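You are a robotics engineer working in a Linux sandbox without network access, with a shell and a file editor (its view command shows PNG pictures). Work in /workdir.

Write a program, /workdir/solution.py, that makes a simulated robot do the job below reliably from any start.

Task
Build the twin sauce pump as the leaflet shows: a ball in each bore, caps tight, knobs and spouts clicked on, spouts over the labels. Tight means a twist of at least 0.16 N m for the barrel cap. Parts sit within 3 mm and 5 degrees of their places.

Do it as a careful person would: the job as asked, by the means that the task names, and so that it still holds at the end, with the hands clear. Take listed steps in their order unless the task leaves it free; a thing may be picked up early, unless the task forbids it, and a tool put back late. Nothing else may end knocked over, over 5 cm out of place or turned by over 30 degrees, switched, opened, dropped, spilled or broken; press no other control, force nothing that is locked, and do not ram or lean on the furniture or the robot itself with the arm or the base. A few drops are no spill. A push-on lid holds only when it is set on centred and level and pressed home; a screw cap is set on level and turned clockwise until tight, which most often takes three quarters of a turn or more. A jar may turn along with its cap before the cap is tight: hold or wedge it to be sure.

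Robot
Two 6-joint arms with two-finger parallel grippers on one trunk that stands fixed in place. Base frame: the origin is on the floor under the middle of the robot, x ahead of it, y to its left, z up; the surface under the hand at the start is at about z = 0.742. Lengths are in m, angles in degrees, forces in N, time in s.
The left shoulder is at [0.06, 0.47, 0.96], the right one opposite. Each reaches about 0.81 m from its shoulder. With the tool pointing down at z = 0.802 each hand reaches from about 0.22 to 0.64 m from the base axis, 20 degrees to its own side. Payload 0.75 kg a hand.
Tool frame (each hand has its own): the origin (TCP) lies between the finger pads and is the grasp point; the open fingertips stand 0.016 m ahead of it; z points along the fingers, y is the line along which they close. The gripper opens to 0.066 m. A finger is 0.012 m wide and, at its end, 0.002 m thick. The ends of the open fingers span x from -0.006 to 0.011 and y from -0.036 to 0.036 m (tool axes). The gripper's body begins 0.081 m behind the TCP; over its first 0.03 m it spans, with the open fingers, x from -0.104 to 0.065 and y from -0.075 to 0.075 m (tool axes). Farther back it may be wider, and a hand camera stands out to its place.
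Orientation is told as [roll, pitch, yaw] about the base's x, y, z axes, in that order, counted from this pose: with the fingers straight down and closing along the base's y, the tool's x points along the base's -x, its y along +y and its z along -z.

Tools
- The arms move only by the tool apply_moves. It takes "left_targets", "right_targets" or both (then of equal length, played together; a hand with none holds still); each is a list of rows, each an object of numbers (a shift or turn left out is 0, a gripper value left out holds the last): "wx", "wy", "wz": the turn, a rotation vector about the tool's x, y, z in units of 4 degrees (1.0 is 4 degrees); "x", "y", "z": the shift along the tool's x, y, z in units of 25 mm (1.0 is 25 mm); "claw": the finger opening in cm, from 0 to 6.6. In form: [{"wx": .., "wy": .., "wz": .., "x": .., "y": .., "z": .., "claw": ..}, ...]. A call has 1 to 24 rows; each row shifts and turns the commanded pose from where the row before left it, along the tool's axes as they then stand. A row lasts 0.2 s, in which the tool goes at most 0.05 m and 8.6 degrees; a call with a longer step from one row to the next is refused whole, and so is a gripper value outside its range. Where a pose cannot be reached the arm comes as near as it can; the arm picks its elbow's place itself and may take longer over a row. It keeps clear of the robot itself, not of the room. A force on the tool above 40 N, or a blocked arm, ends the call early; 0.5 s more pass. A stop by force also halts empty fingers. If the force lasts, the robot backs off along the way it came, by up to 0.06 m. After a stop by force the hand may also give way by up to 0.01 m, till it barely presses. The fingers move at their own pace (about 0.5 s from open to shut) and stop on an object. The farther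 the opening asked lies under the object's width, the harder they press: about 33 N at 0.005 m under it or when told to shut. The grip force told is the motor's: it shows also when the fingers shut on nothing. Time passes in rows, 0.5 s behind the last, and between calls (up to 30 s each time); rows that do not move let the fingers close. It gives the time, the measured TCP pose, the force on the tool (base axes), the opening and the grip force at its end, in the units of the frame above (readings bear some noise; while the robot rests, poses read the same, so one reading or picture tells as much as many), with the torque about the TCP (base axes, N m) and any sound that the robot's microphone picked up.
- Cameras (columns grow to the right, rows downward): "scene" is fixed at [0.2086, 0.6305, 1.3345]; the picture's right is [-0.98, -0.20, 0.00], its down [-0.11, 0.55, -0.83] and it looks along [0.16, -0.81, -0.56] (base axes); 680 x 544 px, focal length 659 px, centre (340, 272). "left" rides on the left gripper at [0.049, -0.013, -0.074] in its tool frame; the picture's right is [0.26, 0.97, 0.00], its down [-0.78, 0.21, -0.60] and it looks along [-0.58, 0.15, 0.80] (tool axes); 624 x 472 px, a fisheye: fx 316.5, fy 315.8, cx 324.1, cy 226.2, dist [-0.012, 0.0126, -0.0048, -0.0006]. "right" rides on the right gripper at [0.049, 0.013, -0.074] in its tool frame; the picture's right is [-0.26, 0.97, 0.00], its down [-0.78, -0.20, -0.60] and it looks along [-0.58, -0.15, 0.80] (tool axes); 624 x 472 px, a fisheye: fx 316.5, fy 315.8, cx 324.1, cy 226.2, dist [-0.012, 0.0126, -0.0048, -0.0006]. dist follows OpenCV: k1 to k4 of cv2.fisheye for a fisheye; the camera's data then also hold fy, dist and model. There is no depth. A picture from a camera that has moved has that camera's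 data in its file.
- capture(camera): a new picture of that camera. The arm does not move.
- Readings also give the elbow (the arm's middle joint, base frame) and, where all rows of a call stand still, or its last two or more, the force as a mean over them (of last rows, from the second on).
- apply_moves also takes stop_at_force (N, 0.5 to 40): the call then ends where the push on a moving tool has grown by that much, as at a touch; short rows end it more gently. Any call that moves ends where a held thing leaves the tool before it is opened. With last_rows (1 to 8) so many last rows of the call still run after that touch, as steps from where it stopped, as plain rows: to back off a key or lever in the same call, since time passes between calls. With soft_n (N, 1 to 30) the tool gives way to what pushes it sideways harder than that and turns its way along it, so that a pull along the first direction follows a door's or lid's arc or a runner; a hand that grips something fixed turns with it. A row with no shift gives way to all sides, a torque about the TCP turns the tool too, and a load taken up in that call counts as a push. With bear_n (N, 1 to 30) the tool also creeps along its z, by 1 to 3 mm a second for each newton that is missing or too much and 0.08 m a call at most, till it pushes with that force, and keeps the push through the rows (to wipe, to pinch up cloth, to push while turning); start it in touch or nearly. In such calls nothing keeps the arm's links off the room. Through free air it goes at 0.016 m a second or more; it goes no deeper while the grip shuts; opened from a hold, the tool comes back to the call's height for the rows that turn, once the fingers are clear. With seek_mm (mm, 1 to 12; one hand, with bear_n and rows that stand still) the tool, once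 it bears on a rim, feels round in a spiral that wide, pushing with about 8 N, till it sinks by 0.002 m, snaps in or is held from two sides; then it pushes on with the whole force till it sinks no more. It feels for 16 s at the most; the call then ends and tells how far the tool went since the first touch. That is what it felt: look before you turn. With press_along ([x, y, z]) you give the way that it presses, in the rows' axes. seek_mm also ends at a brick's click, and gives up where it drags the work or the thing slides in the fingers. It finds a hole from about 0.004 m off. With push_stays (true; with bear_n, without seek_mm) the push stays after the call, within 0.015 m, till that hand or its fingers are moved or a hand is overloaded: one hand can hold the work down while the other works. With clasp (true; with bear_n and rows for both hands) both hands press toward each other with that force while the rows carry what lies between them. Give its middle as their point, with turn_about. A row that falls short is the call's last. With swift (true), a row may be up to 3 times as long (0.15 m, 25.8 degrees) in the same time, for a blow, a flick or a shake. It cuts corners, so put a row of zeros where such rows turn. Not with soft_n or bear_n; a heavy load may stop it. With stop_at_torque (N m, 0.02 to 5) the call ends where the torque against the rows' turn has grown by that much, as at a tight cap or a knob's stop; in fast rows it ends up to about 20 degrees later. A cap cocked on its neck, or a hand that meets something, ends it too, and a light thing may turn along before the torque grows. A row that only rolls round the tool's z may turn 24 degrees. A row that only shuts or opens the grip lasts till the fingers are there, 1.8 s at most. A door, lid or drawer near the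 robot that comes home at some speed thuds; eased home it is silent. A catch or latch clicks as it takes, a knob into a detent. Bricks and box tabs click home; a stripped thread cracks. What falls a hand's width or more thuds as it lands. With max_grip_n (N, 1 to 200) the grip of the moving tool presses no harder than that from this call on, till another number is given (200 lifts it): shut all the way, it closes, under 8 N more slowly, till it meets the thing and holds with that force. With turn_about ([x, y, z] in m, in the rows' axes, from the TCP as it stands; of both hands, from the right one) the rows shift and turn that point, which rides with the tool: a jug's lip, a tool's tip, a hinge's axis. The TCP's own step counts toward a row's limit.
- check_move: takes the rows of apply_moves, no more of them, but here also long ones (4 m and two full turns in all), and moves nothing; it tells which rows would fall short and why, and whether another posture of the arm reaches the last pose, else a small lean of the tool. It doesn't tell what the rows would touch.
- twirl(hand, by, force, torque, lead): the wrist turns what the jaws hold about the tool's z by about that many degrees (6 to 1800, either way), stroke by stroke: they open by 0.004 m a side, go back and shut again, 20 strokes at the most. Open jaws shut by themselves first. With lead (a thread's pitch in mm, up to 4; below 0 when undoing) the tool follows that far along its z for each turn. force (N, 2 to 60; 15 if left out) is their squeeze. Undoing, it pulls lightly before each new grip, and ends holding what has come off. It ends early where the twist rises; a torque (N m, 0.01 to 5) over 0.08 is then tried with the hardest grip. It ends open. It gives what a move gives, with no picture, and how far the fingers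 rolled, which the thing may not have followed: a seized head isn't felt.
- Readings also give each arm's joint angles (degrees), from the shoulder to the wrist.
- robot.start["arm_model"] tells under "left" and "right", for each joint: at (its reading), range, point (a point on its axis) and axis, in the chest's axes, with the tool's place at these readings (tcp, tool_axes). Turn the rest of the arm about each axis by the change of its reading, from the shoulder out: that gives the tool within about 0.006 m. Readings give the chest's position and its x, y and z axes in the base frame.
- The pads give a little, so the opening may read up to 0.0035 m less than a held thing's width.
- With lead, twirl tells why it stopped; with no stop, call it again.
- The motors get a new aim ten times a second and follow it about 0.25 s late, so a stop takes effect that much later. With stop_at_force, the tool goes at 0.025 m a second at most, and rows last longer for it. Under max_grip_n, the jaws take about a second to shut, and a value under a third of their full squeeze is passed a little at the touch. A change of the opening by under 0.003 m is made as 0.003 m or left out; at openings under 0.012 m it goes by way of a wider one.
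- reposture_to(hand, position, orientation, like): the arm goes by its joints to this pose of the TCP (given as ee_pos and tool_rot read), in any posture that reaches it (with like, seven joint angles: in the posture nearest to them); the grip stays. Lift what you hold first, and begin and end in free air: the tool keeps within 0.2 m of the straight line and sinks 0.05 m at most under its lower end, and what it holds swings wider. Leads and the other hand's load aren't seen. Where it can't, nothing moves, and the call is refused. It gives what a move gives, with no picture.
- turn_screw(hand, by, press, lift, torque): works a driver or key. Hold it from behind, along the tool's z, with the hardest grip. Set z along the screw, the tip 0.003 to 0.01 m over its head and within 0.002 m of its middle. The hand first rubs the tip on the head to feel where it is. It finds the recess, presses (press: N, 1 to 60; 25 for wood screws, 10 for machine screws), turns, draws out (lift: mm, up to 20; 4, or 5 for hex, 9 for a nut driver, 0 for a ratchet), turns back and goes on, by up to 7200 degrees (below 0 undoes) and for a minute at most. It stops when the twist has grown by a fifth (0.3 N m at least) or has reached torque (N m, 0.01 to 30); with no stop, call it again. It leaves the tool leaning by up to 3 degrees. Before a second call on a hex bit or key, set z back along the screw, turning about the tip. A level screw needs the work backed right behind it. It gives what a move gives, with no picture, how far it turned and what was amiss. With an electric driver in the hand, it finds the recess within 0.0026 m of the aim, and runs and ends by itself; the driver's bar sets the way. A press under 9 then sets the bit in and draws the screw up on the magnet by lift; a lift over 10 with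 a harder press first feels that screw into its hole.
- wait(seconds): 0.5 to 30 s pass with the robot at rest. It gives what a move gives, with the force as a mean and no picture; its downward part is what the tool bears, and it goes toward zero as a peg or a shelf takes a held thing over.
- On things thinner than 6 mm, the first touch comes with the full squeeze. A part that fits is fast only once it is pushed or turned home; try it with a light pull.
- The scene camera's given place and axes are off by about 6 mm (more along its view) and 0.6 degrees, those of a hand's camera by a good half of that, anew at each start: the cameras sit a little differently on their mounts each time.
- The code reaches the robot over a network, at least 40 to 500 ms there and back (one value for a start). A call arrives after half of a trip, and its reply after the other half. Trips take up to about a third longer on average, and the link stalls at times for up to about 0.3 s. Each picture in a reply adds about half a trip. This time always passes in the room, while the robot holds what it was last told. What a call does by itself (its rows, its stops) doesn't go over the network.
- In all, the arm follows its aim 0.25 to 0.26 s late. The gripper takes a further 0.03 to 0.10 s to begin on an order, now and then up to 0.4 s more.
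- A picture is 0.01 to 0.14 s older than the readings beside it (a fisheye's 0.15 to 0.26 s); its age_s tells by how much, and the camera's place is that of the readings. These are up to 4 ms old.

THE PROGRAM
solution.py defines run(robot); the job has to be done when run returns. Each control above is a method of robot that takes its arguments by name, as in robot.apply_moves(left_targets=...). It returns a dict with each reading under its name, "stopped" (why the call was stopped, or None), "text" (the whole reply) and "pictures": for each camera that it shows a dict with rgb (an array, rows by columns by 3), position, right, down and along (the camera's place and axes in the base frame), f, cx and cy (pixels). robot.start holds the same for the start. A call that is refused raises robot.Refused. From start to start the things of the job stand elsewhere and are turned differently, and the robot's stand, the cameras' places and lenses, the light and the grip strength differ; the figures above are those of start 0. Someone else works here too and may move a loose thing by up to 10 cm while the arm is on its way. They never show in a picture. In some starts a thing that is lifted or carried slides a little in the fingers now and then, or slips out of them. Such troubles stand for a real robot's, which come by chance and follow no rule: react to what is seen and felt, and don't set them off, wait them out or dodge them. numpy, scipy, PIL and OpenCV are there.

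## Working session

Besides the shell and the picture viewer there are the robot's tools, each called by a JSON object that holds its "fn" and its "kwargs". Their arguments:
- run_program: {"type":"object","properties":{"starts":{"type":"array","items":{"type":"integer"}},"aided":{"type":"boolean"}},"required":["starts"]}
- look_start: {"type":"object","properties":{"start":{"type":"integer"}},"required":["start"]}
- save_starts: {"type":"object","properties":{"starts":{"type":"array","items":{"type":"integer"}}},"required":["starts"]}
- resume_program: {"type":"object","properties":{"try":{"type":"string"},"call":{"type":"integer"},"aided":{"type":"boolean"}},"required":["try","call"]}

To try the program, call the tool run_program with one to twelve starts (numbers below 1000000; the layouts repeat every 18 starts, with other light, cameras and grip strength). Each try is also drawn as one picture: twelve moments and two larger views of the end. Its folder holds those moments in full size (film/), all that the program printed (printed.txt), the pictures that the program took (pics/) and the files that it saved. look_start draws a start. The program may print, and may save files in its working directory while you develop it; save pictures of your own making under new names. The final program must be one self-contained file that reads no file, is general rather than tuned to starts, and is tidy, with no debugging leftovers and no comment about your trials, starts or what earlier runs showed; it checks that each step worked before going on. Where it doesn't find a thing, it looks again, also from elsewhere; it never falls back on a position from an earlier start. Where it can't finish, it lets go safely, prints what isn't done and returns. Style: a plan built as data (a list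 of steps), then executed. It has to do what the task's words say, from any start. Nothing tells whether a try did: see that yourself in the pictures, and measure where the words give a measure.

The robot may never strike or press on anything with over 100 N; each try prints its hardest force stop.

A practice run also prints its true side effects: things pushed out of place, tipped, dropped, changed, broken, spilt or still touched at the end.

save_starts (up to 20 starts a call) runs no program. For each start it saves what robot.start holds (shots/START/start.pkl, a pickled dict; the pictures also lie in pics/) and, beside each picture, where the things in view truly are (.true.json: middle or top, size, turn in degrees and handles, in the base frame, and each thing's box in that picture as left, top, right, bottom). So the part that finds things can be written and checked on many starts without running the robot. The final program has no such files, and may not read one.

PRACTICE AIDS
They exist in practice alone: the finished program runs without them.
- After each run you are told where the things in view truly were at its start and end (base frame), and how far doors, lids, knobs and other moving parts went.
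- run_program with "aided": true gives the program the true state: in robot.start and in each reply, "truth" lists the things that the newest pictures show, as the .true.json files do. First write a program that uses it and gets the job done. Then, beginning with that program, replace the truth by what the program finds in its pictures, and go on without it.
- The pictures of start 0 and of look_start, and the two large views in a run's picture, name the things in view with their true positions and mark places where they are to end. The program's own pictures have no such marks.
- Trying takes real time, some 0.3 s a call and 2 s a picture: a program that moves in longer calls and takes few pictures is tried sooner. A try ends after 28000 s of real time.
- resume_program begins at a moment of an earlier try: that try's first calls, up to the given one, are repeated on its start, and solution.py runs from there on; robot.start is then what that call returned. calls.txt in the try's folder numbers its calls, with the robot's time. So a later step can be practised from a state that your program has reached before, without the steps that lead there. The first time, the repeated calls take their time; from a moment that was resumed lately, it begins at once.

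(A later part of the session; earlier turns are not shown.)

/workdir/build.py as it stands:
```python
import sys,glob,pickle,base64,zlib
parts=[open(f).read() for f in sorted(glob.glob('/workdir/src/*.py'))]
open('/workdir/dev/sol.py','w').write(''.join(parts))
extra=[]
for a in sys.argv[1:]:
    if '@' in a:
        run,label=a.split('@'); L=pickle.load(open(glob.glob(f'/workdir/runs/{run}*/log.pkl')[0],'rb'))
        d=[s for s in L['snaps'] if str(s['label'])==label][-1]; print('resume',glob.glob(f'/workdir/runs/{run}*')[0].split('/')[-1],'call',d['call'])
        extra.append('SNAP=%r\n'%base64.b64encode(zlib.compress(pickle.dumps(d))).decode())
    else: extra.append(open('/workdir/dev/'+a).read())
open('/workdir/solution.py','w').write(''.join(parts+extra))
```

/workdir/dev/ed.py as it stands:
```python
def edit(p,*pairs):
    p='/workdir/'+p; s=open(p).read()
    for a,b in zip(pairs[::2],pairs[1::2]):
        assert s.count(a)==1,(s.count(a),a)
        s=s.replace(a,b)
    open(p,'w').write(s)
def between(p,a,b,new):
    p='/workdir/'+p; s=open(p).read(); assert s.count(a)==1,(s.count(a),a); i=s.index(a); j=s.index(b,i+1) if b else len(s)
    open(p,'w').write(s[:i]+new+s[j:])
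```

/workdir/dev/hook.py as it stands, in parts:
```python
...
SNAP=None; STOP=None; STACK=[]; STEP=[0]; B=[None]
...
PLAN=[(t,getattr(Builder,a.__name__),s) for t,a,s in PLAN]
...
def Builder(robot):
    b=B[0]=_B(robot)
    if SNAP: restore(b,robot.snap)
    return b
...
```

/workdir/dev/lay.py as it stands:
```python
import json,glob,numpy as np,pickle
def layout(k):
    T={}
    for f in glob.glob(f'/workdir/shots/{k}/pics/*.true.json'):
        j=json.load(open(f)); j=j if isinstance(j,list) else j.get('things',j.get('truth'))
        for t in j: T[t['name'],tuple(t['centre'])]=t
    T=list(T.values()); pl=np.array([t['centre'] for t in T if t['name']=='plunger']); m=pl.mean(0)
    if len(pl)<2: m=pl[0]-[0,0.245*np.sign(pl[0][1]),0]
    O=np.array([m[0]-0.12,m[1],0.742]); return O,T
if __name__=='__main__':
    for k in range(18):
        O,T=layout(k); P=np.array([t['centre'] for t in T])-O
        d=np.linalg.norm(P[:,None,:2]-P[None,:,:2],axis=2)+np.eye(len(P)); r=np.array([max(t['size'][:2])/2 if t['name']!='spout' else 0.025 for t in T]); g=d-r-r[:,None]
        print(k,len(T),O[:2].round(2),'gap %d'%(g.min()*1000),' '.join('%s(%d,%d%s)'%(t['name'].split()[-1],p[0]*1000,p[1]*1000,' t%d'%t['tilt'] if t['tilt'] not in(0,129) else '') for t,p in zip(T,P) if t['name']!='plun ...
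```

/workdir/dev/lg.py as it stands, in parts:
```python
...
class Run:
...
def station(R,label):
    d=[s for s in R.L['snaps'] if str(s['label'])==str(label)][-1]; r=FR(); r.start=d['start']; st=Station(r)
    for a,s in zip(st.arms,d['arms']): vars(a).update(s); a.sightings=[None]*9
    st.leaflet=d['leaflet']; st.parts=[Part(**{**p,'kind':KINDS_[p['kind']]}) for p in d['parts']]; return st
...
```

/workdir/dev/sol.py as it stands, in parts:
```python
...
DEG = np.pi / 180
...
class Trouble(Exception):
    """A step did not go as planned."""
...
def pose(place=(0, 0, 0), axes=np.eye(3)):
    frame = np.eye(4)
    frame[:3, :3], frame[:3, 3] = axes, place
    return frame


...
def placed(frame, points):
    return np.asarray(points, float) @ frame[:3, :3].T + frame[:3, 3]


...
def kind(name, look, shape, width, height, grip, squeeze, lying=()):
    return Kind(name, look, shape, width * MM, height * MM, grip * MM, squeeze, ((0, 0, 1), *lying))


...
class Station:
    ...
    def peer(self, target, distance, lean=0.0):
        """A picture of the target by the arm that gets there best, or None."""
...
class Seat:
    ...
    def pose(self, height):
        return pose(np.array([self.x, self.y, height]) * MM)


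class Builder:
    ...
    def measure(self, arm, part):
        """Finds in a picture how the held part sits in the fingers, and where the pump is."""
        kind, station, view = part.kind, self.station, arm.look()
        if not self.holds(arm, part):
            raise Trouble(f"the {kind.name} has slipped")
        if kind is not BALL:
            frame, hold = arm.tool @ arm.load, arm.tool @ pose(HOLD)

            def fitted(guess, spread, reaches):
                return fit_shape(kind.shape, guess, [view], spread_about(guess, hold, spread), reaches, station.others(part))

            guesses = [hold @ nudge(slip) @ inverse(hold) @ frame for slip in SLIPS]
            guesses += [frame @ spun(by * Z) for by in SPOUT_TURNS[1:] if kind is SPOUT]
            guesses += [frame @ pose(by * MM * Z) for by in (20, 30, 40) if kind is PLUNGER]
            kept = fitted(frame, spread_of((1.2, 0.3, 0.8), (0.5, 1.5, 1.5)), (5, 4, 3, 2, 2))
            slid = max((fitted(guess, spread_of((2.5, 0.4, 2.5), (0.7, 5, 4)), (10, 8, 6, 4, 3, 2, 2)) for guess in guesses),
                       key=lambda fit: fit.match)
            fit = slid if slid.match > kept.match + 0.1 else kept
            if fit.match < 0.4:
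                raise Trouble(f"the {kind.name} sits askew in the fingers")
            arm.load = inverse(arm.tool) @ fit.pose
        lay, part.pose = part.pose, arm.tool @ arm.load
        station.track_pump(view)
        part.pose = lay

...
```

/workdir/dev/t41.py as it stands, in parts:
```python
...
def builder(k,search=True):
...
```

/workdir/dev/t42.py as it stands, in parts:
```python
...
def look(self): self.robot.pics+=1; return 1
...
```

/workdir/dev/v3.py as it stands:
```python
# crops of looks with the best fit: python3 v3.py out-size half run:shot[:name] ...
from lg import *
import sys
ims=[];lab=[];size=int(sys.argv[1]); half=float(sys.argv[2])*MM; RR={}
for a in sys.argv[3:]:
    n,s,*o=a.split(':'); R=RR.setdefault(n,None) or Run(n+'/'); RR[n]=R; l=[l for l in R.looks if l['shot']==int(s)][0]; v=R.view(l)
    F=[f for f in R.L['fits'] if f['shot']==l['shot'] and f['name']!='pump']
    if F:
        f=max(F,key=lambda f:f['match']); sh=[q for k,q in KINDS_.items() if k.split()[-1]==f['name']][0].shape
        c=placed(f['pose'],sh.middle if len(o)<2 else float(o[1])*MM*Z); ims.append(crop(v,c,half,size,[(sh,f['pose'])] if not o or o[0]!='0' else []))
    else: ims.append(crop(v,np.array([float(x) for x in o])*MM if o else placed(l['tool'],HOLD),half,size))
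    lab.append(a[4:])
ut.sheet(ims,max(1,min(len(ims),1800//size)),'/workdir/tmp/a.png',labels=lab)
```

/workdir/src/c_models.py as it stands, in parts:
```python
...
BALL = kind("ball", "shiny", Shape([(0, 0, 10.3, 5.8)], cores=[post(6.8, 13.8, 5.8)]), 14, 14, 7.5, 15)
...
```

```bash
cd /workdir/dev && python3 - <<'E'
from ed import *
edit('src/i_builder.py','slid.match > kept.match + 0.1 else','slid.match > kept.match + (0.25 if kind.shape.ragged else 0.1) else')
E
cd .. && python3 build.py hook.py; cat dev/t42.py; cat dev/t44.py | head -20; python3 -m pyflakes dev/sol.py 2>&1 | head
```

```text
# dry run on a kinematic mock
from sol import *
import sol,pickle,sys,time
np.set_printoptions(precision=1,suppress=True,linewidth=200)
KINDS_={k.name:k for k in [BALL,SPOUT,PLUNGER,SPRING,KNOB,*CAPS.values(),*COLLARS.values()]}
class Mock:
    class Refused(Exception): pass
    def __init__(s,start): s.start=start; s.n=0; s.rows=0; s.pics=0
def send(self,path,opening=None,rest=2,**o):
    self.robot.n+=1; self.robot.rows+=len(path)+rest
    for q in path: self.joints=np.clip(self.joints,q-DEAD_BAND,q+DEAD_BAND); self.aim=self.links(q)[-1]
    if opening is not None: self.opening=opening
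Arm.send=send
def look(self): self.robot.pics+=1; return 1
Arm.look=look; Arm.bear=lambda s,p,f: setattr(s,'snapped',True)
Station.sight=lambda s,p,v: True; Station.track_pump=lambda s,v:None; Builder.holds=lambda s,a,p:True
sol.fit_shape=lambda sh,g,*a,**k: Fit(g,None,1,100)
def shut(self,arm,part): arm.opening=part.kind.width; arm.load=inverse(arm.tool)@part.pose
Builder.shut=shut
LOG=[]
_c=Builder.carry_out
def carry(self,part,move):
    q=[move.arm.joints_for(t)[2]/DEG for t in(move.taking,move.setting)]; l=[angle(t[:3,2],-Z)/DEG for t in(move.taking,move.setting)]; far=np.hypot(*(move.setting[:2,3]-[0,0]))
    pump=abs(move.setting[0,3])<0.06 and abs(move.setting[1,3])<0.09
    if move.cost>2.5 or not pump: LOG.append('%s%s(%d,%d)%s c%.1f l%d/%d e%d/%d k%.0f'%(move.arm.name[0].upper(),part.kind.name.split()[-1],*part.place[:2]/MM,'' if pump else '>(%d,%d)'%tuple(move.setting[:2,3]/MM),move.cost,*l,*q,self.station.room(part).clearance(move.taking,gape(part.kind))/MM))
    return _c(self,part,move)
Builder.carry_out=carry
_r=Builder.roll_up
def roll(self,arm,part): _r(self,arm,part); part.pose=levelled(part.pose)@spun(np.random.uniform(-1,1)*Z)
Builder.roll_up=roll
def stroke(self,arm,tools):
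    self.tt=getattr(self,'tt',0)
    if self.tt==0: LOG.append('screw %s l%d n%d'%(arm.name[0],angle(tools[0][:3,2],-Z)/DEG+.5,len(tools)))
    for c,t in enumerate(tools[1:],1):
        arm.glide(t); self.tt+=15
        if self.tt>=720:
            if c<=2: self.tt=0
            return c
Builder.stroke=stroke
for k in map(int,sys.argv[1:]):
    *parts,lf,errs,start=pickle.load(open('/workdir/tmp/L%d.pkl'%k,'rb')); r=Mock(start); b=Builder(r); st=b.station; st.leaflet=lf; st.parts=[Part(KINDS_[n],p) for n,p in parts]; np.random.seed(k)
    for a,e in zip(st.arms,errs): a.errors=e; a.sightings=[None]*9; a.joints=a.wish=a.joints_for(pointing(a.base*[1,1,0]+[0.21,-a.side*0.05,0.28],0))
    LOG.clear(); t0=time.time(); ok=all(carry_through(r,b,s) for s in PLAN[1:])
    if not ok:
        seat=[s for s in SEATS if s not in b.seated][0]; p=b.loose(seat)[0]; room=st.room(p); print('   part',p.place/MM,p.tilt/DEG,np.arctan2(-p.pose[1,2],-p.pose[0,2])/DEG,'leaflet',np.array(lf)/MM,[(q.kind.name,((q.place-p.place)[:2]/MM).round().tolist()) for q in st.parts if 0<np.linalg.norm(q.place-p.place)<0.08])
        for nm,S in(('take',Site.of(room,p)),('seat',b.site(room,seat))):
          for a in st.arms:
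            o=[]
            for l in LEANS:
                T=[S.tool(j,l) for j in range(24) if S.misfit(S.tool(j,l))<np.inf]; T=[t for t in T if min(a.slack(t),a.slack(raised(t,S.rise)))>0]
                if T: o.append('%d:%d f%.1f c%.0f'%(round(l/DEG),len(T),fingers_at(T[0],p.kind.width)[:,2].min()/MM,max(min(room.clearance(t,gape(p.kind)),room.clearance(raised(t,S.rise),gape(p.kind,15*MM))-4*MM) for t in T)/MM))
            print('   ',nm,a.name,' '.join(o))
    print(k,ok,'pump',(-st.arms[0].base[:2]+[0.06,0.47]).round(2).tolist(),'calls',r.n,'rows',r.rows,'pics',r.pics,'t%.0f'%(time.time()-t0),'; '.join(LOG),flush=True)
# what limits the ball grips
from sol import *
import sol,pickle,sys
np.set_printoptions(precision=1,suppress=True,linewidth=200)
KINDS_={k.name:k for k in [BALL,SPOUT,PLUNGER,SPRING,KNOB,*CAPS.values(),*COLLARS.values()]}
class Mock:
    def __init__(s,start): s.start=start
def load(k):
    *parts,lf,errs,start=pickle.load(open('/workdir/tmp/L%d.pkl'%k,'rb')); b=Builder(Mock(start)); st=b.station; st.leaflet=lf; st.parts=[Part(KINDS_[n],p) for n,p in parts]
    for a,e in zip(st.arms,errs): a.errors=e; a.sightings=[None]*9
    return b,st
if __name__=='__main__':
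  for k,xy in((3,(110,-290)),(5,(167,222)),(6,(133,-113)),(7,(133,61))):
    b,st=load(k); p=min(st.parts,key=lambda p:np.hypot(*(p.place[:2]/MM-xy))); room=st.room(p)
    print(k,p.kind.name,p.place/MM,'leaflet',np.array(st.leaflet)/MM,'bases',[a.base/MM for a in st.arms],[(q.kind.name,((q.place-p.place)[:2]/MM).round().tolist()) for q in st.parts if 0<np.linalg.norm((q.place-p.place)[:2])<0.1])
    for a in st.arms:
      for cant in (0,10,-10,20,-20,30,-30):
        best=[]
        for lean in range(-48,49,8):
            for h in range(0,360,10):
python3.13: No module named pyflakes
```

```bash
cd /workdir/dev && python3 - <<'E'
from ed import *
edit('dev/t42.py','''LOG=[]
''','''LOG=[]
FAIL=set()
def measure(s,arm,part):
    arm.look()
    if 'fail' in sys.argv[0:1]+[os.environ.get('F','')] and part.kind.name not in FAIL: FAIL.add(part.kind.name); raise Trouble('test')
Builder.measure=measure
''','import sol,pickle,sys,time','import sol,pickle,sys,time,os')
E
cat > x1.py <<'E'
_ct1=carry_through
def carry_through(robot,builder,step):
    k=PLAN.index(step)
    if k in(1,2) and not SNAP:
        s=step[2]; STEP[0]=k; STACK.append('empty'); builder.station.peer(placed(builder.station.pump@s.pose(s.home),BALL.shape.middle),0.2,-16*DEG); STACK.pop()
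    return _ct1(robot,builder,step)
E
cd ..; python3 build.py hook.py x1.py; cd dev; (python3 t42.py 1 > ../tmp/o1.txt 2>&1 &) ; F=fail python3 t42.py 4 2>&1 | cut -c1-300; cat ../tmp/o1.txt | cut -c1-300
```

```text
Trouble with 'put in the ball at x = 25, y = 50 mm': test
Trouble with 'click on the spout at x = -21, y = 50 mm': test
Trouble with 'put in the plunger at x = 25, y = 50 mm': test
Trouble with 'screw on the red cap at x = 25, y = 50 mm': test
Trouble with 'screw on the yellow cap at x = 25, y = -50 mm': test
Trouble with 'put on the spring at x = 25, y = 50 mm': test
Trouble with 'put on the red collar at x = 25, y = 50 mm': test
Trouble with 'put on the yellow collar at x = 25, y = -50 mm': test
Trouble with 'click on the knob at x = 25, y = 50 mm': test
4 True pump [0.4, -0.04] calls 913 rows 4181 pics 107 t38 Lspout(-129,76)>(-57,167) c7.6 l0/0 e74/86 k19; Lspout(-129,76)>(-57,167) c7.6 l0/0 e74/86 k19; Lspout(-59,165)>(-8,248) c1.0 l40/34 e76/55 k20; Rspout(-37,-167)>(-40,-166) c1.2 l40/35 e52/76 k8; screw l l18 n8; screw r l0 n21
1 True pump [0.4, 0.01] calls 684 rows 3296 pics 76 t28 Rball(95,-45) c2.7 l11/0 e40/55 k9; Rspout(-107,-73)>(-128,-48) c3.7 l26/49 e48/71 k5; Rspout(-137,-211)>(-41,-224) c7.7 l0/0 e114/100 k19; Rspout(-44,-225)>(-67,-232) c0.9 l33/42 e77/69 k27; screw l l0 n21; screw r l0 n21
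```

{"fn": "run_program", "kwargs": {"starts": [0,2,3,5,6,7,10,11,17], "aided": true}}

```text
start 0: the program ran to its end; ended at 1582 s after 1042 calls; force stops 0; side effects: none; picture: runs/030_start0/film.png
truly, at the start (base frame, m): valve ball middle [0.321, 0.178, 0.749], turned -19.0 degrees; valve ball middle [0.617, -0.178, 0.749], turned 89.0 degrees; plunger middle [0.57, 0.155, 0.815], turned 90.0 degrees; return spring middle [0.398, 0.113, 0.76], turned 58.0 degrees; portion collar middle [0.298, -0.031, 0.748], turned 19.0 degrees; valve ball middle [0.508, 0.088, 0.749], turned 154.0 degrees; valve ball middle [0.343, -0.026, 0.749], turned 22.0 degrees; plunger middle [0.57, -0.335, 0.815], turned 90.0 degrees; return spring middle [0.609, -0.267, 0.76], turned 130.0 degrees; portion collar middle [0.47, -0.239, 0.748], turned 120.0 degrees; barrel cap middle [0.561, -0.053, 0.75], turned 80.0 degrees; plunger knob middle [0.338, -0.14, 0.754], turned -64.0 degrees; spout middle [0.339, 0.094, 0.754], turned -85.0 degrees; barrel cap middle [0.415, -0.348, 0.75], turned -5.0 degrees; plunger knob middle [0.348, -0.232, 0.754], turned 13.0 degrees; spout middle [0.293, -0.215, 0.754], turned 5.0 degrees
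truly, at the end (base frame, m): plunger middle [0.47, -0.04, 0.833], turned 75.0 degrees; return spring middle [0.47, -0.041, 0.851], turned -44.0 degrees; portion collar middle [0.47, -0.041, 0.875], turned 10.0 degrees; plunger middle [0.471, -0.14, 0.833], turned 107.0 degrees; return spring middle [0.471, -0.14, 0.851], turned 174.0 degrees; portion collar middle [0.471, -0.14, 0.875], turned 104.0 degrees; barrel cap middle [0.47, -0.041, 0.825], turned 8.0 degrees; plunger knob middle [0.47, -0.04, 0.897], turned -32.0 degrees; spout middle [0.409, -0.041, 0.802], turned -90.0 degrees; barrel cap middle [0.471, -0.14, 0.825], turned -20.0 degrees; plunger knob middle [0.471, -0.14, 0.897], turned 14.0 degrees; spout middle [0.41, -0.141, 0.802], turned -90.0 degrees; juice beaker middle [0.335, -0.458, 0.778], turned 90.0 degrees; juice beaker middle [0.335, -0.538, 0.778], turned 90.0 degrees; juice beaker middle [0.415, -0.458, 0.778], turned 90.0 degrees; juice beaker middle [0.415, -0.538, 0.778], turned 90.0 degrees
The pump is built.
calls 1042 pics 120 t 1582 cpu 84 real 1796

start 2: the program ran to its end; ended at 1895 s after 1036 calls; force stops 0; side effects: none; picture: runs/030_start2/film.png
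truly, at the start (base frame, m): valve ball middle [0.383, 0.358, 0.749], turned -102.0 degrees; valve ball middle [0.321, 0.172, 0.749], turned -111.0 degrees; plunger middle [0.52, 0.305, 0.815], turned 90.0 degrees; return spring middle [0.531, 0.004, 0.76], turned -128.0 degrees; portion collar middle [0.338, -0.078, 0.748], turned 122.0 degrees; valve ball middle [0.356, -0.069, 0.749], turned 75.0 degrees; valve ball middle [0.281, -0.184, 0.749], turned 179.0 degrees; plunger middle [0.52, -0.185, 0.815], turned 90.0 degrees; return spring middle [0.503, 0.061, 0.76], turned -19.0 degrees; portion collar middle [0.449, -0.07, 0.748], turned 79.0 degrees; barrel cap middle [0.605, 0.315, 0.75], turned 7.0 degrees; plunger knob middle [0.308, 0.099, 0.754], turned -172.0 degrees; spout middle [0.248, 0.176, 0.754], turned 90.0 degrees; barrel cap middle [0.312, 0.267, 0.75], turned 138.0 degrees; plunger knob middle [0.285, 0.024, 0.754], turned 154.0 degrees; spout middle [0.252, -0.053, 0.754], turned 36.0 degrees
truly, at the end (base frame, m): plunger middle [0.424, 0.113, 0.833], turned 62.0 degrees; return spring middle [0.426, 0.013, 0.851], turned -132.0 degrees; portion collar middle [0.424, 0.113, 0.875], turned 133.0 degrees; plunger middle [0.425, 0.012, 0.833], turned 119.0 degrees; return spring middle [0.425, 0.113, 0.851], turned 12.0 degrees; portion collar middle [0.425, 0.012, 0.875], turned 94.0 degrees; barrel cap middle [0.424, 0.112, 0.825], turned 53.0 degrees; plunger knob middle [0.424, 0.113, 0.897], turned -82.0 degrees; spout middle [0.364, 0.112, 0.802], turned -90.0 degrees; barrel cap middle [0.425, 0.012, 0.825], turned -27.0 degrees; plunger knob middle [0.425, 0.012, 0.897], turned 154.0 degrees; spout middle [0.364, 0.012,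 0.802], turned -89.0 degrees; juice beaker middle [0.285, -0.388, 0.778], turned 90.0 degrees; juice beaker middle [0.365, -0.388, 0.778], turned 90.0 degrees; juice beaker middle [0.285, -0.308, 0.778], turned 90.0 degrees; juice beaker middle [0.365, -0.308, 0.778], turned 90.0 degrees
The pump is built.
calls 1036 pics 133 t 1894 cpu 94 real 2050

start 3: the program ran to its end; ended at 2924 s after 1997 calls; force stops 0; side effects: none; picture: runs/030_start3/film.png
truly, at the start (base frame, m): valve ball middle [0.433, 0.171, 0.749], turned 63.0 degrees; valve ball middle [0.306, 0.162, 0.749], turned -72.0 degrees; plunger middle [0.47, 0.255, 0.815], turned 90.0 degrees; return spring middle [0.222, 0.183, 0.76], turned -100.0 degrees; portion collar middle [0.242, 0.088, 0.748], turned -112.0 degrees; valve ball middle [0.53, -0.168, 0.749], turned -169.0 degrees; valve ball middle [0.461, -0.281, 0.749], turned 142.0 degrees; plunger middle [0.47, -0.235, 0.815], turned 90.0 degrees; return spring middle [0.398, -0.186, 0.76], turned -71.0 degrees; portion collar middle [0.257, -0.229, 0.748], turned 145.0 degrees; barrel cap middle [0.471, 0.057, 0.75], turned -103.0 degrees; plunger knob middle [0.346, -0.144, 0.754], turned -134.0 degrees; spout middle [0.479, -0.043, 0.754], turned -85.0 degrees; barrel cap middle [0.223, 0.028, 0.75], turned 75.0 degrees; plunger knob middle [0.27, -0.142, 0.754], turned 175.0 degrees; spout middle [0.377, -0.267, 0.754], turned 84.0 degrees
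truly, at the end (base frame, m): plunger middle [0.375, 0.061, 0.833], turned 62.0 degrees; return spring middle [0.375, 0.06, 0.851], turned -88.0 degrees; portion collar middle [0.374, 0.061, 0.875], turned -7.0 degrees; plunger middle [0.375, -0.039, 0.833], turned 107.0 degrees; return spring middle [0.375, -0.039, 0.851], turned -71.0 degrees; portion collar middle [0.375, -0.039, 0.875], turned 17.0 degrees; barrel cap middle [0.374, 0.061, 0.825], turned -118.0 degrees; plunger knob middle [0.346, -0.144, 0.754], turned -134.0 degrees; spout middle [0.314, 0.06, 0.802], turned -90.0 degrees; barrel cap middle [0.375, -0.039, 0.825], turned -149.0 degrees; plunger knob middle [0.375, 0.061, 0.897], turned 55.0 degrees; spout middle [0.314, -0.04, 0.802], turned -90.0 degrees; juice beaker middle [0.235, -0.438, 0.778], turned 90.0 degrees; juice beaker middle [0.315, -0.438, 0.778], turned 90.0 degrees; juice beaker middle [0.235, -0.358, 0.778], turned 90.0 degrees; juice beaker middle [0.315, -0.358, 0.778], turned 90.0 degrees
Trouble with 'put in the plunger at x = 25, y = -50 mm': something is in the right hand's way
   at step 9 call 395 shot 65 ('set_on', 'insert', 'slide_on', 'approach', 'lower')
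Trouble with 'click on the knob at x = 25, y = -50 mm': the knob does not come to hand
   at step 17 call 1186 shot 208 ('click_on', 'insert', 'fetch', 'carry_out', 'take', 'seek', 'peer')
Trouble with 'click on the knob at x = 25, y = -50 mm': the knob does not come to hand
   at step 17 call 1448 shot 308 ('click_on', 'insert', 'fetch', 'carry_out', 'take', 'seek', 'peer')
Trouble with 'click on the knob at x = 25, y = -50 mm': the knob does not come to hand
   at step 17 call 1709 shot 408 ('click_on', 'insert', 'fetch', 'carry_out', 'take', 'seek', 'peer')
Trouble with 'click on the knob at x = 25, y = -50 mm': the knob does not come to hand
   at step 17 call 1995 shot 518 ('click_on', 'insert', 'fetch', 'carry_out', 'take', 'seek', 'peer')
Not done: click on the knob at x = 25, y = -50 mm
calls 1997 pics 518 t 2924 cpu 149 real 2751

start 5: the program ran to its end; ended at 1804 s after 1000 calls; force stops 0; side effects: none; picture: runs/030_start5/film.png
truly, at the start (base frame, m): valve ball middle [0.668, 0.284, 0.749], turned 135.0 degrees; valve ball middle [0.342, 0.221, 0.749], turned 5.0 degrees; plunger middle [0.62, 0.305, 0.815], turned 90.0 degrees; return spring middle [0.413, 0.178, 0.76], turned -53.0 degrees; portion collar middle [0.61, 0.063, 0.748], turned 45.0 degrees; valve ball middle [0.533, 0.223, 0.749], turned 157.0 degrees; valve ball middle [0.328, -0.046, 0.749], turned -49.0 degrees; plunger middle [0.62, -0.185, 0.815], turned 90.0 degrees; return spring middle [0.368, -0.251, 0.759], turned 170.0 degrees; portion collar middle [0.469, -0.164, 0.748], turned -108.0 degrees; barrel cap middle [0.647, 0.142, 0.75], turned -178.0 degrees; plunger knob middle [0.4, -0.047, 0.754], turned -22.0 degrees; spout middle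 [0.317, 0.088, 0.753], turned 175.0 degrees; barrel cap middle [0.338, -0.101, 0.75], turned -2.0 degrees; plunger knob middle [0.385, 0.081, 0.754], turned 174.0 degrees; spout middle [0.486, 0.287, 0.754], turned -1.0 degrees
truly, at the end (base frame, m): plunger middle [0.532, 0.093, 0.833], turned 55.0 degrees; return spring middle [0.413, 0.178, 0.76], turned -53.0 degrees; portion collar middle [0.441, 0.315, 0.748], turned -47.0 degrees; plunger middle [0.52, -0.005, 0.833], turned 97.0 degrees; return spring middle [0.368, -0.251, 0.759], turned 170.0 degrees; portion collar middle [0.469, -0.164, 0.748], turned -108.0 degrees; barrel cap middle [0.531, 0.094, 0.825], turned 159.0 degrees; plunger knob middle [0.4, -0.047, 0.754], turned -22.0 degrees; spout middle [0.459, 0.002, 0.802], turned -97.0 degrees; barrel cap middle [0.52, -0.006, 0.825], turned 22.0 degrees; plunger knob middle [0.385, 0.081, 0.754], turned 174.0 degrees; spout middle [0.471, 0.101, 0.802], turned -96.0 degrees; juice beaker middle [0.385, -0.388, 0.778], turned 90.0 degrees; juice beaker middle [0.385, -0.308, 0.778], turned 90.0 degrees; juice beaker middle [0.465, -0.388, 0.778], turned 90.0 degrees; juice beaker middle [0.465, -0.308, 0.778], turned 90.0 degrees
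Trouble with 'bring forward the parts behind the pump': the fingers do not get down beside the red collar
   at step 7 call 334 shot 59 ('make_room', 'carry_out', 'take', 'grasp', 'lower')
Trouble with 'bring forward the parts behind the pump': the fingers do not get down beside the red collar
   at step 7 call 350 shot 60 ('make_room', 'carry_out', 'take', 'grasp', 'lower')
Trouble with 'bring forward the parts behind the pump': the fingers do not get down beside the red collar
   at step 7 call 367 shot 61 ('make_room', 'carry_out', 'take', 'grasp', 'lower')
Trouble with 'screw on the yellow cap at x = 25, y = -50 mm': the jaws miss the yellow cap
   at step 11 call 939 shot 102 ('screw_on', 'tighten', 'grasp', 'shut', 'jaws')
Trouble with 'screw on the yellow cap at x = 25, y = -50 mm': the jaws miss the yellow cap
   at step 11 call 958 shot 103 ('screw_on', 'tighten', 'grasp', 'shut', 'jaws')
Trouble with 'screw on the yellow cap at x = 25, y = -50 mm': the jaws miss the yellow cap
   at step 11 call 977 shot 104 ('screw_on', 'tighten', 'grasp', 'shut', 'jaws')
Trouble with 'screw on the yellow cap at x = 25, y = -50 mm': the jaws miss the yellow cap
   at step 11 call 996 shot 105 ('screw_on', 'tighten', 'grasp', 'shut', 'jaws')
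Not done: screw on the yellow cap at x = 25, y = -50 mm; put on the spring at x = 25, y = 50 mm; put on the spring at x = 25, y = -50 mm; put on the red collar at x = 25, y = 50 mm; put on the yellow collar at x = 25, y = -50 mm; click on the knob at x = 25, y = 50 mm; click on the knob at x = 25, y = -50 mm
calls 1000 pics 105 t 1803 cpu 97 real 2019

start 6: the program ran to its end; ended at 1815 s after 1029 calls; force stops 0; side effects: none; picture: runs/030_start6/film.png
truly, at the start (base frame, m): valve ball middle [0.482, 0.356, 0.749], turned 96.0 degrees; valve ball middle [0.436, 0.286, 0.749], turned -123.0 degrees; plunger middle [0.57, 0.305, 0.815], turned 90.0 degrees; return spring middle [0.405, 0.216, 0.76], turned -1.0 degrees; portion collar middle [0.358, 0.218, 0.748], turned 86.0 degrees; valve ball middle [0.584, -0.055, 0.749], turned 29.0 degrees; valve ball middle [0.398, -0.124, 0.749], turned 152.0 degrees; plunger middle [0.57, -0.185, 0.815], turned 90.0 degrees; return spring middle [0.512, 0.191, 0.76], turned 165.0 degrees; portion collar middle [0.453, -0.129, 0.748], turned -108.0 degrees; barrel cap middle [0.337, -0.042, 0.75], turned -47.0 degrees; plunger knob middle [0.548, 0.126, 0.754], turned -65.0 degrees; spout middle [0.311, 0.122, 0.754], turned -32.0 degrees; barrel cap middle [0.553, 0.026, 0.75], turned -174.0 degrees; plunger knob middle [0.373, -0.238, 0.754], turned 176.0 degrees; spout middle [0.325, -0.138, 0.754], turned -158.0 degrees
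truly, at the end (base frame, m): plunger middle [0.475, 0.111, 0.833], turned 61.0 degrees; return spring middle [0.473, 0.112, 0.851], turned -9.0 degrees; portion collar middle [0.474, 0.112, 0.875], turned 86.0 degrees; plunger middle [0.475, 0.012, 0.833], turned 106.0 degrees; return spring middle [0.474, 0.012, 0.851], turned 19.0 degrees; portion collar middle [0.628, -0.026, 0.748], turned -64.0 degrees; barrel cap middle [0.474, 0.111, 0.825], turned -2.0 degrees; plunger knob middle [0.475, 0.111, 0.897], turned -27.0 degrees; spout middle [0.413, 0.111, 0.802], turned -90.0 degrees; barrel cap middle [0.475, 0.011, 0.825], turned -162.0 degrees; plunger knob middle [0.475, 0.012, 0.897], turned -50.0 degrees; spout middle [0.414, 0.011, 0.802], turned -90.0 degrees; juice beaker middle [0.335, -0.388, 0.778], turned 90.0 degrees; juice beaker middle [0.335, -0.308, 0.778], turned 90.0 degrees; juice beaker middle [0.415, -0.388, 0.778], turned 90.0 degrees; juice beaker middle [0.415, -0.308, 0.778], turned 90.0 degrees
The pump is built.
calls 1029 pics 126 t 1815 cpu 102 real 1993

start 7: the program crashed; ended at 2947 s after 1393 calls; force stops 2, the hardest at 40 N; side effects: none; picture: runs/030_start7/film.png
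truly, at the start (base frame, m): valve ball middle [0.399, 0.032, 0.749], turned -77.0 degrees; valve ball middle [0.585, -0.029, 0.749], turned 1.0 degrees; plunger middle [0.57, 0.155, 0.815], turned 90.0 degrees; return spring middle [0.51, 0.049, 0.76], turned -25.0 degrees; portion collar middle [0.423, 0.19, 0.748], turned -5.0 degrees; valve ball middle [0.617, -0.075, 0.749], turned -162.0 degrees; valve ball middle [0.32, -0.301, 0.749], turned 137.0 degrees; plunger middle [0.57, -0.335, 0.815], turned 90.0 degrees; return spring middle [0.403, -0.231, 0.76], turned 117.0 degrees; portion collar middle [0.287, -0.111, 0.748], turned 96.0 degrees; barrel cap middle [0.332, 0.067, 0.75], turned -175.0 degrees; plunger knob middle [0.341, -0.163, 0.754], turned -124.0 degrees; spout middle [0.263, 0.026, 0.752], turned -6.0 degrees; barrel cap middle [0.685, -0.384, 0.75], turned -122.0 degrees; plunger knob middle [0.449, -0.298, 0.754], turned -140.0 degrees; spout middle [0.557, -0.144, 0.754], turned 104.0 degrees
truly, at the end (base frame, m): plunger middle [0.57, 0.155, 0.815], turned 90.0 degrees; return spring middle [0.51, 0.049, 0.76], turned -25.0 degrees; portion collar middle [0.423, 0.19, 0.748], turned -5.0 degrees; valve ball middle [0.429, -0.14, 0.761], turned 178.0 degrees; plunger middle [0.57, -0.335, 0.815], turned 90.0 degrees; return spring middle [0.403, -0.231, 0.76], turned 117.0 degrees; portion collar middle [0.287, -0.111, 0.748], turned 96.0 degrees; barrel cap middle [0.332, 0.067, 0.75], turned -175.0 degrees; plunger knob middle [0.341, -0.163, 0.754], turned -124.0 degrees; spout middle [0.263, 0.026, 0.752], turned -6.0 degrees; barrel cap middle [0.685, -0.384, 0.75], turned -122.0 degrees; plunger knob middle [0.449,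 -0.298, 0.754], turned -140.0 degrees; spout middle [0.557, -0.144, 0.754], turned 104.0 degrees; twin pump body middle [0.45, -0.09, 0.785], turned -90.0 degrees; twin sauce pump leaflet middle [0.739, -0.09, 0.875], turned -90.0 degrees; juice beaker middle [0.575, -0.458, 0.778], turned 90.0 degrees
Trouble with 'click on the spout at x = -21, y = 50 mm': the spout does not come to hand
   at step 5 call 570 shot 194 ('click_on', 'insert', 'fetch', 'carry_out', 'take', 'seek', 'peer')
Trouble with 'click on the spout at x = -21, y = 50 mm': the spout does not come to hand
   at step 5 call 961 shot 344 ('click_on', 'insert', 'fetch', 'carry_out', 'take', 'seek', 'peer')
Trouble with 'click on the spout at x = -21, y = 50 mm': the left arm was stopped: stopped in row 3 (left hand): the force on the tool passed its limit at 40 N (the readings are from after the stop); the commanded pose is now the measured one
   at step 5 call 1038 shot 366 ('click_on', 'insert', 'fetch', 'carry_out', 'take', 'rise')
Trouble in backing off: the left arm was stopped: stopped in row 4 (left hand): the force on the tool passed its limit at 40 N (the readings are from after the stop); the commanded pose is now the measured one
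Trouble with 'click on the spout at x = -21, y = 50 mm': the spout does not come to hand
   at step 5 call 1393 shot 502 ('click_on', 'insert', 'fetch', 'carry_out', 'take', 'seek', 'peer')
calls 1393 pics 502 t 0 cpu 670 real 2685
Traceback (most recent call last):
  File "solution.py", line 2042, in run
    try: _run(robot)
         ~~~~^^^^^^^
  File "solution.py", line 1941, in run
    if not carry_through(robot, builder, step):
           ~~~~~~~~~~~~~^^^^^^^^^^^^^^^^^^^^^^
  File "solution.py", line 2051, in carry_through
    return _ct1(robot,builder,step)
  File "solution.py", line 2032, in carry_through
    ok=_ct(robot,builder,step)
  File "solution.py", line 1932, in carry_through
    builder.recover()
    ~~~~~~~~~~~~~~~^^
  File "solution.py", line 2037, in _recover
    print('   at step',STEP[0],'call',ncall(),'shot',self.arms[0].robot.shots,LOG['calls'][-1][2]['stack'][1:]); return _rec(self,*a)
                                                                                                                        ~~~~^^^^^^^^^
  File "solution.py", line 1984, in g
    try: return f(*a,**k)
                ~^^^^^^^^
  File "solution.py", line 1592, in recover
    foot = arm.load[:3, 3]
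           ~~~~~~~~^^^^^^^
TypeError: 'NoneType' object is not subscriptable

start 10: the program ran to its end; ended at 1956 s after 1063 calls; force stops 0; side effects: none; picture: runs/030_start10/film.png
truly, at the start (base frame, m): valve ball middle [0.612, 0.232, 0.749], turned -147.0 degrees; valve ball middle [0.406, 0.309, 0.749], turned 126.0 degrees; plunger middle [0.57, 0.255, 0.815], turned 90.0 degrees; return spring middle [0.266, -0.081, 0.76], turned -81.0 degrees; portion collar middle [0.425, 0.169, 0.748], turned 47.0 degrees; valve ball middle [0.348, -0.019, 0.749], turned -125.0 degrees; valve ball middle [0.514, -0.277, 0.749], turned 3.0 degrees; plunger middle [0.57, -0.235, 0.815], turned 90.0 degrees; return spring middle [0.279, -0.216, 0.76], turned 117.0 degrees; portion collar middle [0.35, -0.063, 0.748], turned -162.0 degrees; barrel cap middle [0.325, 0.19, 0.75], turned -32.0 degrees; plunger knob middle [0.301, 0.274, 0.754], turned -77.0 degrees; spout middle [0.57, 0.071, 0.754], turned -111.0 degrees; barrel cap middle [0.469, -0.165, 0.75], turned -95.0 degrees; plunger knob middle [0.57, 0.001, 0.754], turned 129.0 degrees; spout middle [0.384, -0.162, 0.754], turned -87.0 degrees
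truly, at the end (base frame, m): plunger middle [0.475, 0.06, 0.833], turned 60.0 degrees; return spring middle [0.474, 0.059, 0.851], turned -7.0 degrees; portion collar middle [0.475, 0.06, 0.875], turned 30.0 degrees; plunger middle [0.475, -0.04, 0.833], turned 105.0 degrees; return spring middle [0.474, -0.039, 0.851], turned -93.0 degrees; portion collar middle [0.475, -0.04, 0.875], turned -175.0 degrees; barrel cap middle [0.474, 0.06, 0.825], turned -32.0 degrees; plunger knob middle [0.475, 0.06, 0.897], turned 133.0 degrees; spout middle [0.414, 0.06, 0.802], turned -90.0 degrees; barrel cap middle [0.474, -0.04, 0.825], turned -95.0 degrees; plunger knob middle [0.475, -0.04, 0.897], turned -125.0 degrees; spout middle [0.414, -0.04, 0.802], turned -90.0 degrees; juice beaker middle [0.335, -0.438, 0.778], turned 90.0 degrees; juice beaker middle [0.335, -0.358, 0.778], turned 90.0 degrees; juice beaker middle [0.415, -0.438, 0.778], turned 90.0 degrees; juice beaker middle [0.415, -0.358, 0.778], turned 90.0 degrees
The pump is built.
calls 1063 pics 121 t 1956 cpu 96 real 2082

start 11: the program ran to its end; ended at 4083 s after 2453 calls; force stops 0; side effects: none; picture: runs/030_start11/film.png
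truly, at the start (base frame, m): valve ball middle [0.606, -0.185, 0.749], turned -18.0 degrees; valve ball middle [0.576, -0.062, 0.749], turned -126.0 degrees; plunger middle [0.57, 0.255, 0.815], turned 90.0 degrees; return spring middle [0.299, 0.02, 0.76], turned 171.0 degrees; portion collar middle [0.541, 0.077, 0.748], turned 175.0 degrees; valve ball middle [0.366, -0.267, 0.749], turned -89.0 degrees; valve ball middle [0.627, -0.242, 0.749], turned 130.0 degrees; plunger middle [0.57, -0.235, 0.815], turned 90.0 degrees; return spring middle [0.433, -0.138, 0.76], turned -75.0 degrees; portion collar middle [0.352, -0.101, 0.748], turned -152.0 degrees; barrel cap middle [0.385, 0.221, 0.75], turned 136.0 degrees; plunger knob middle [0.521, 0.181, 0.754], turned -147.0 degrees; spout middle [0.287, 0.14, 0.754], turned -11.0 degrees; barrel cap middle [0.494, -0.278, 0.75], turned -48.0 degrees; plunger knob middle [0.474, -0.197, 0.754], turned -15.0 degrees; spout middle [0.381, -0.207, 0.754], turned 84.0 degrees
truly, at the end (base frame, m): plunger middle [0.473, 0.059, 0.833], turned 58.0 degrees; return spring middle [0.472, 0.059, 0.851], turned -177.0 degrees; portion collar middle [0.473, 0.059, 0.875], turned -148.0 degrees; plunger middle [0.467, -0.042, 0.833], turned 98.0 degrees; return spring middle [0.468, -0.042, 0.851], turned -78.0 degrees; portion collar middle [0.467, -0.042, 0.875], turned 178.0 degrees; barrel cap middle [0.472, 0.058, 0.825], turned 117.0 degrees; plunger knob middle [0.521, 0.181, 0.754], turned -147.0 degrees; spout middle [0.412, 0.061, 0.802], turned -93.0 degrees; barrel cap middle [0.467, -0.042, 0.825], turned 67.0 degrees; plunger knob middle [0.473, 0.059, 0.897], turned -94.0 degrees; spout middle [0.407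, -0.038, 0.802], turned -94.0 degrees; juice beaker middle [0.335, -0.438, 0.778], turned 90.0 degrees; juice beaker middle [0.335, -0.358, 0.778], turned 90.0 degrees; juice beaker middle [0.415, -0.438, 0.778], turned 90.0 degrees; juice beaker middle [0.415, -0.358, 0.778], turned 90.0 degrees
Trouble with 'click on the knob at x = 25, y = 50 mm': the knob does not come to hand
   at step 16 call 1213 shot 218 ('click_on', 'insert', 'fetch', 'carry_out', 'take', 'seek', 'peer')
Trouble with 'click on the knob at x = 25, y = 50 mm': a knob is not to be found
   at step 16 call 1331 shot 263 ('click_on', 'insert', 'fetch', 'carry_out', 'take', 'seek', 'peer')
Trouble with 'click on the knob at x = 25, y = -50 mm': the knob does not come to hand
   at step 17 call 1640 shot 371 ('click_on', 'insert', 'fetch', 'carry_out', 'take', 'seek', 'peer')
Trouble with 'click on the knob at x = 25, y = -50 mm': the knob does not come to hand
   at step 17 call 1940 shot 486 ('click_on', 'insert', 'fetch', 'carry_out', 'take', 'seek', 'peer')
Trouble with 'click on the knob at x = 25, y = -50 mm': the knob does not come to hand
   at step 17 call 2188 shot 581 ('click_on', 'insert', 'fetch', 'carry_out', 'take', 'seek', 'peer')
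Trouble with 'click on the knob at x = 25, y = -50 mm': the knob does not come to hand
   at step 17 call 2451 shot 682 ('click_on', 'insert', 'fetch', 'carry_out', 'take', 'seek', 'peer')
Not done: click on the knob at x = 25, y = -50 mm
calls 2453 pics 682 t 4083 cpu 223 real 3614

start 17: the program ran to its end; ended at 1130 s after 674 calls; force stops 0; side effects: none; picture: runs/030_start17/film.png
truly, at the start (base frame, m): valve ball middle [0.499, 0.278, 0.749], turned -179.0 degrees; valve ball middle [0.492, 0.184, 0.749], turned 140.0 degrees; plunger middle [0.57, 0.255, 0.815], turned 90.0 degrees; return spring middle [0.577, -0.013, 0.76], turned -45.0 degrees; portion collar middle [0.461, 0.228, 0.748], turned -111.0 degrees; valve ball middle [0.531, -0.04, 0.749], turned 174.0 degrees; valve ball middle [0.427, -0.114, 0.749], turned -102.0 degrees; plunger middle [0.57, -0.235, 0.815], turned 90.0 degrees; return spring middle [0.449, -0.146, 0.76], turned 137.0 degrees; portion collar middle [0.343, -0.269, 0.748], turned -99.0 degrees; barrel cap middle [0.566, 0.061, 0.75], turned -160.0 degrees; plunger knob middle [0.392, 0.177, 0.754], turned -108.0 degrees; spout middle [0.302, 0.081, 0.754], turned -153.0 degrees; barrel cap middle [0.357, -0.13, 0.75], turned -4.0 degrees; plunger knob middle [0.501, -0.207, 0.754], turned 30.0 degrees; spout middle [0.307, -0.024, 0.754], turned -139.0 degrees
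truly, at the end (base frame, m): plunger middle [0.494, 0.063, 0.833], turned 67.0 degrees; return spring middle [0.345, 0.009, 0.76], turned -61.0 degrees; portion collar middle [0.461, 0.228, 0.748], turned -111.0 degrees; plunger middle [0.483, -0.036, 0.833], turned 98.0 degrees; return spring middle [0.449, -0.146, 0.76], turned 137.0 degrees; portion collar middle [0.343, -0.269, 0.748], turned -99.0 degrees; barrel cap middle [0.494, 0.063, 0.825], turned -165.0 degrees; plunger knob middle [0.392, 0.177, 0.754], turned -108.0 degrees; spout middle [0.434, 0.069, 0.802], turned -96.0 degrees; barrel cap middle [0.357, -0.13, 0.75], turned -4.0 degrees; plunger knob middle [0.501, -0.207, 0.754], turned 30.0 degrees; spout middle [0.423, -0.03, 0.802], turned -96.0 degrees; juice beaker middle [0.335, -0.438, 0.778], turned 90.0 degrees; juice beaker middle [0.335, -0.358, 0.778], turned 90.0 degrees; juice beaker middle [0.415, -0.438, 0.778], turned 90.0 degrees; juice beaker middle [0.415, -0.358, 0.778], turned 90.0 degrees
Trouble with 'screw on the red cap at x = 25, y = 50 mm': the left arm was stopped: stopped in row 4 (left hand): the held thing left the tool; the commanded pose is now the measured one
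   at step 10 call 614 shot 79 ('screw_on', 'tighten', 'stroke')
Trouble with 'screw on the red cap at x = 25, y = 50 mm': the jaws miss the red cap
   at step 10 call 633 shot 80 ('screw_on', 'tighten', 'grasp', 'shut', 'jaws')
Trouble with 'screw on the red cap at x = 25, y = 50 mm': the jaws miss the red cap
   at step 10 call 652 shot 81 ('screw_on', 'tighten', 'grasp', 'shut', 'jaws')
Trouble with 'screw on the red cap at x = 25, y = 50 mm': the jaws miss the red cap
   at step 10 call 671 shot 82 ('screw_on', 'tighten', 'grasp', 'shut', 'jaws')
Not done: screw on the red cap at x = 25, y = 50 mm; screw on the yellow cap at x = 25, y = -50 mm; put on the spring at x = 25, y = 50 mm; put on the spring at x = 25, y = -50 mm; put on the red collar at x = 25, y = 50 mm; put on the yellow collar at x = 25, y = -50 mm; click on the knob at x = 25, y = 50 mm; click on the knob at x = 25, y = -50 mm
calls 674 pics 82 t 1130 cpu 74 real 1138
```

```bash
cd /workdir/dev && cp -r ../src ../tmp/src_030 && python3 s2.py 030_start3 16 17 | head -12 | cut -c1-200; python3 s2.py 030_start11 16 | head -4 | cut -c1-200; python3 - <<'E'
from lg import *
for n,st in(('030_start3',17),('030_start11',16),('030_start7',5)):
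    R=Run(n+'/'); print(n,[l['shot'] for l in R.looks if l['tag']=='take' and l['stack'][0]==st][:12])
E
```

```text
105 c894 r 16 take knob m0.90/0.90 n128 at [ -80.4 -152.2   -0.2] tilt 0.5 d(0.6,0.5) err [-0.3 -0.   0.3] true tilt 0
106 c908 r 16 hover knob m0.81/0.81/0.30/0.82/0.22/0.82/0.31/0.22/0.81/0.20/0.81/0.32 n115 at [ 25.7  49.9 176. ] tilt 0.6 d(4.9,1.5) err [ 0.8 -0.2 -0.5] true tilt 0 | pump m0.86 n36 [ 0.   0.2 -0. ]
107 c920 r 16 slide_on knob m0.78/0.79/0.25/0.79/0.23/0.78/0.45/0.44/0.79/0.17/0.79/0.27 n115 at [ 24.5  50.5 143.8] tilt 0.2 d(0.2,0.3) err [ 0.7 -0.6 -0.7] true tilt 0 | pump m0.90 n62 [-0.1  0.4 -0
108 c927 r 16 check pump m0.88 n32 [ 0.   0.5 -0. ] y0.8 | knob m0.82 n128 at [ 24.9  51.  143.1] tilt 0.4 d(0.8,0.4) err [-0.2  0.2  0.6] true tilt 0
109 c930 r 17 take knob m0.31 n123 at [ -18.6 -155.4   -0.3] tilt 3.6 d(1.0,3.6) err [-15.4  -0.9   0.2] true tilt 0
110 c934 r 17 peer 
111 c936 r 17 peer 
112 c938 r 17 peer 
113 c940 r 17 peer 
114 c943 r 17 take knob m0.30 n125 at [ -25.8 -156.1   -0.2] tilt 4.5 d(0.8,4.5) err [-22.7  -2.    0.3] true tilt 0
115 c947 r 17 peer 
116 c949 r 17 peer 
109 c931 l 16 take knob m0.20 n127 at [ 55.3 176.4   0.4] tilt 1.5 d(1.1,1.5) err [-15.9   5.3   0.9] true tilt 0
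110 c935 l 16 peer 
111 c937 l 16 peer 
112 c939 l 16 peer 
030_start3 [109, 114, 129, 134, 149, 154, 169, 174, 189, 194, 209, 214]
030_start11 [109, 124, 139, 154, 169, 174, 179, 184, 189, 204, 219, 234]
030_start7 [45, 60, 75, 90, 105, 120, 135, 150, 165, 180, 195, 210]
```

```bash
cd /workdir/runs && for d in 029_* 030_*; do echo $d $(stat -c %y $d/log.pkl | cut -c12-19) $(ls -tr $d/pics | head -1 | xargs -I{} stat -c %y $d/pics/{} | cut -c12-19) $(tail -1 $d/printed.txt | cut -c1-60); done; stat -c %y ../solution.py; cd ../dev; python3 v3.py 400 45 030_start3:109 030_start11:109 030_start7:45 030_start3:105
```

```text
029_start1 09:05:09 00:00:00 calls 1055 pics 99 t 1670 cpu 54 real 1882
029_start3 08:42:45 00:00:00 calls 376 pics 56 t 562 cpu 31 real 538
029_start9 08:56:20 00:00:00 calls 768 pics 76 t 1277 cpu 46 real 1353
030_start0 10:33:58 00:00:00 calls 1042 pics 120 t 1582 cpu 84 real 1796
030_start10 10:38:30 00:00:00 calls 1063 pics 121 t 1956 cpu 96 real 2082
030_start11 11:03:47 00:00:00 calls 2453 pics 682 t 4083 cpu 223 real 3614
030_start17 10:22:30 00:00:00 calls 674 pics 82 t 1130 cpu 74 real 1138
030_start2 10:37:42 00:00:00 calls 1036 pics 133 t 1894 cpu 94 real 2050
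030_start3 10:49:39 00:00:00 calls 1997 pics 518 t 2924 cpu 149 real 2751
030_start5 10:37:27 00:00:00 calls 1000 pics 105 t 1803 cpu 97 real 2019
030_start6 10:37:01 00:00:00 calls 1029 pics 126 t 1815 cpu 102 real 1993
030_start7 10:48:18 00:00:00 TypeError: 'NoneType' object is not subscriptable
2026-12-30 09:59:26.648309108 +0000
```

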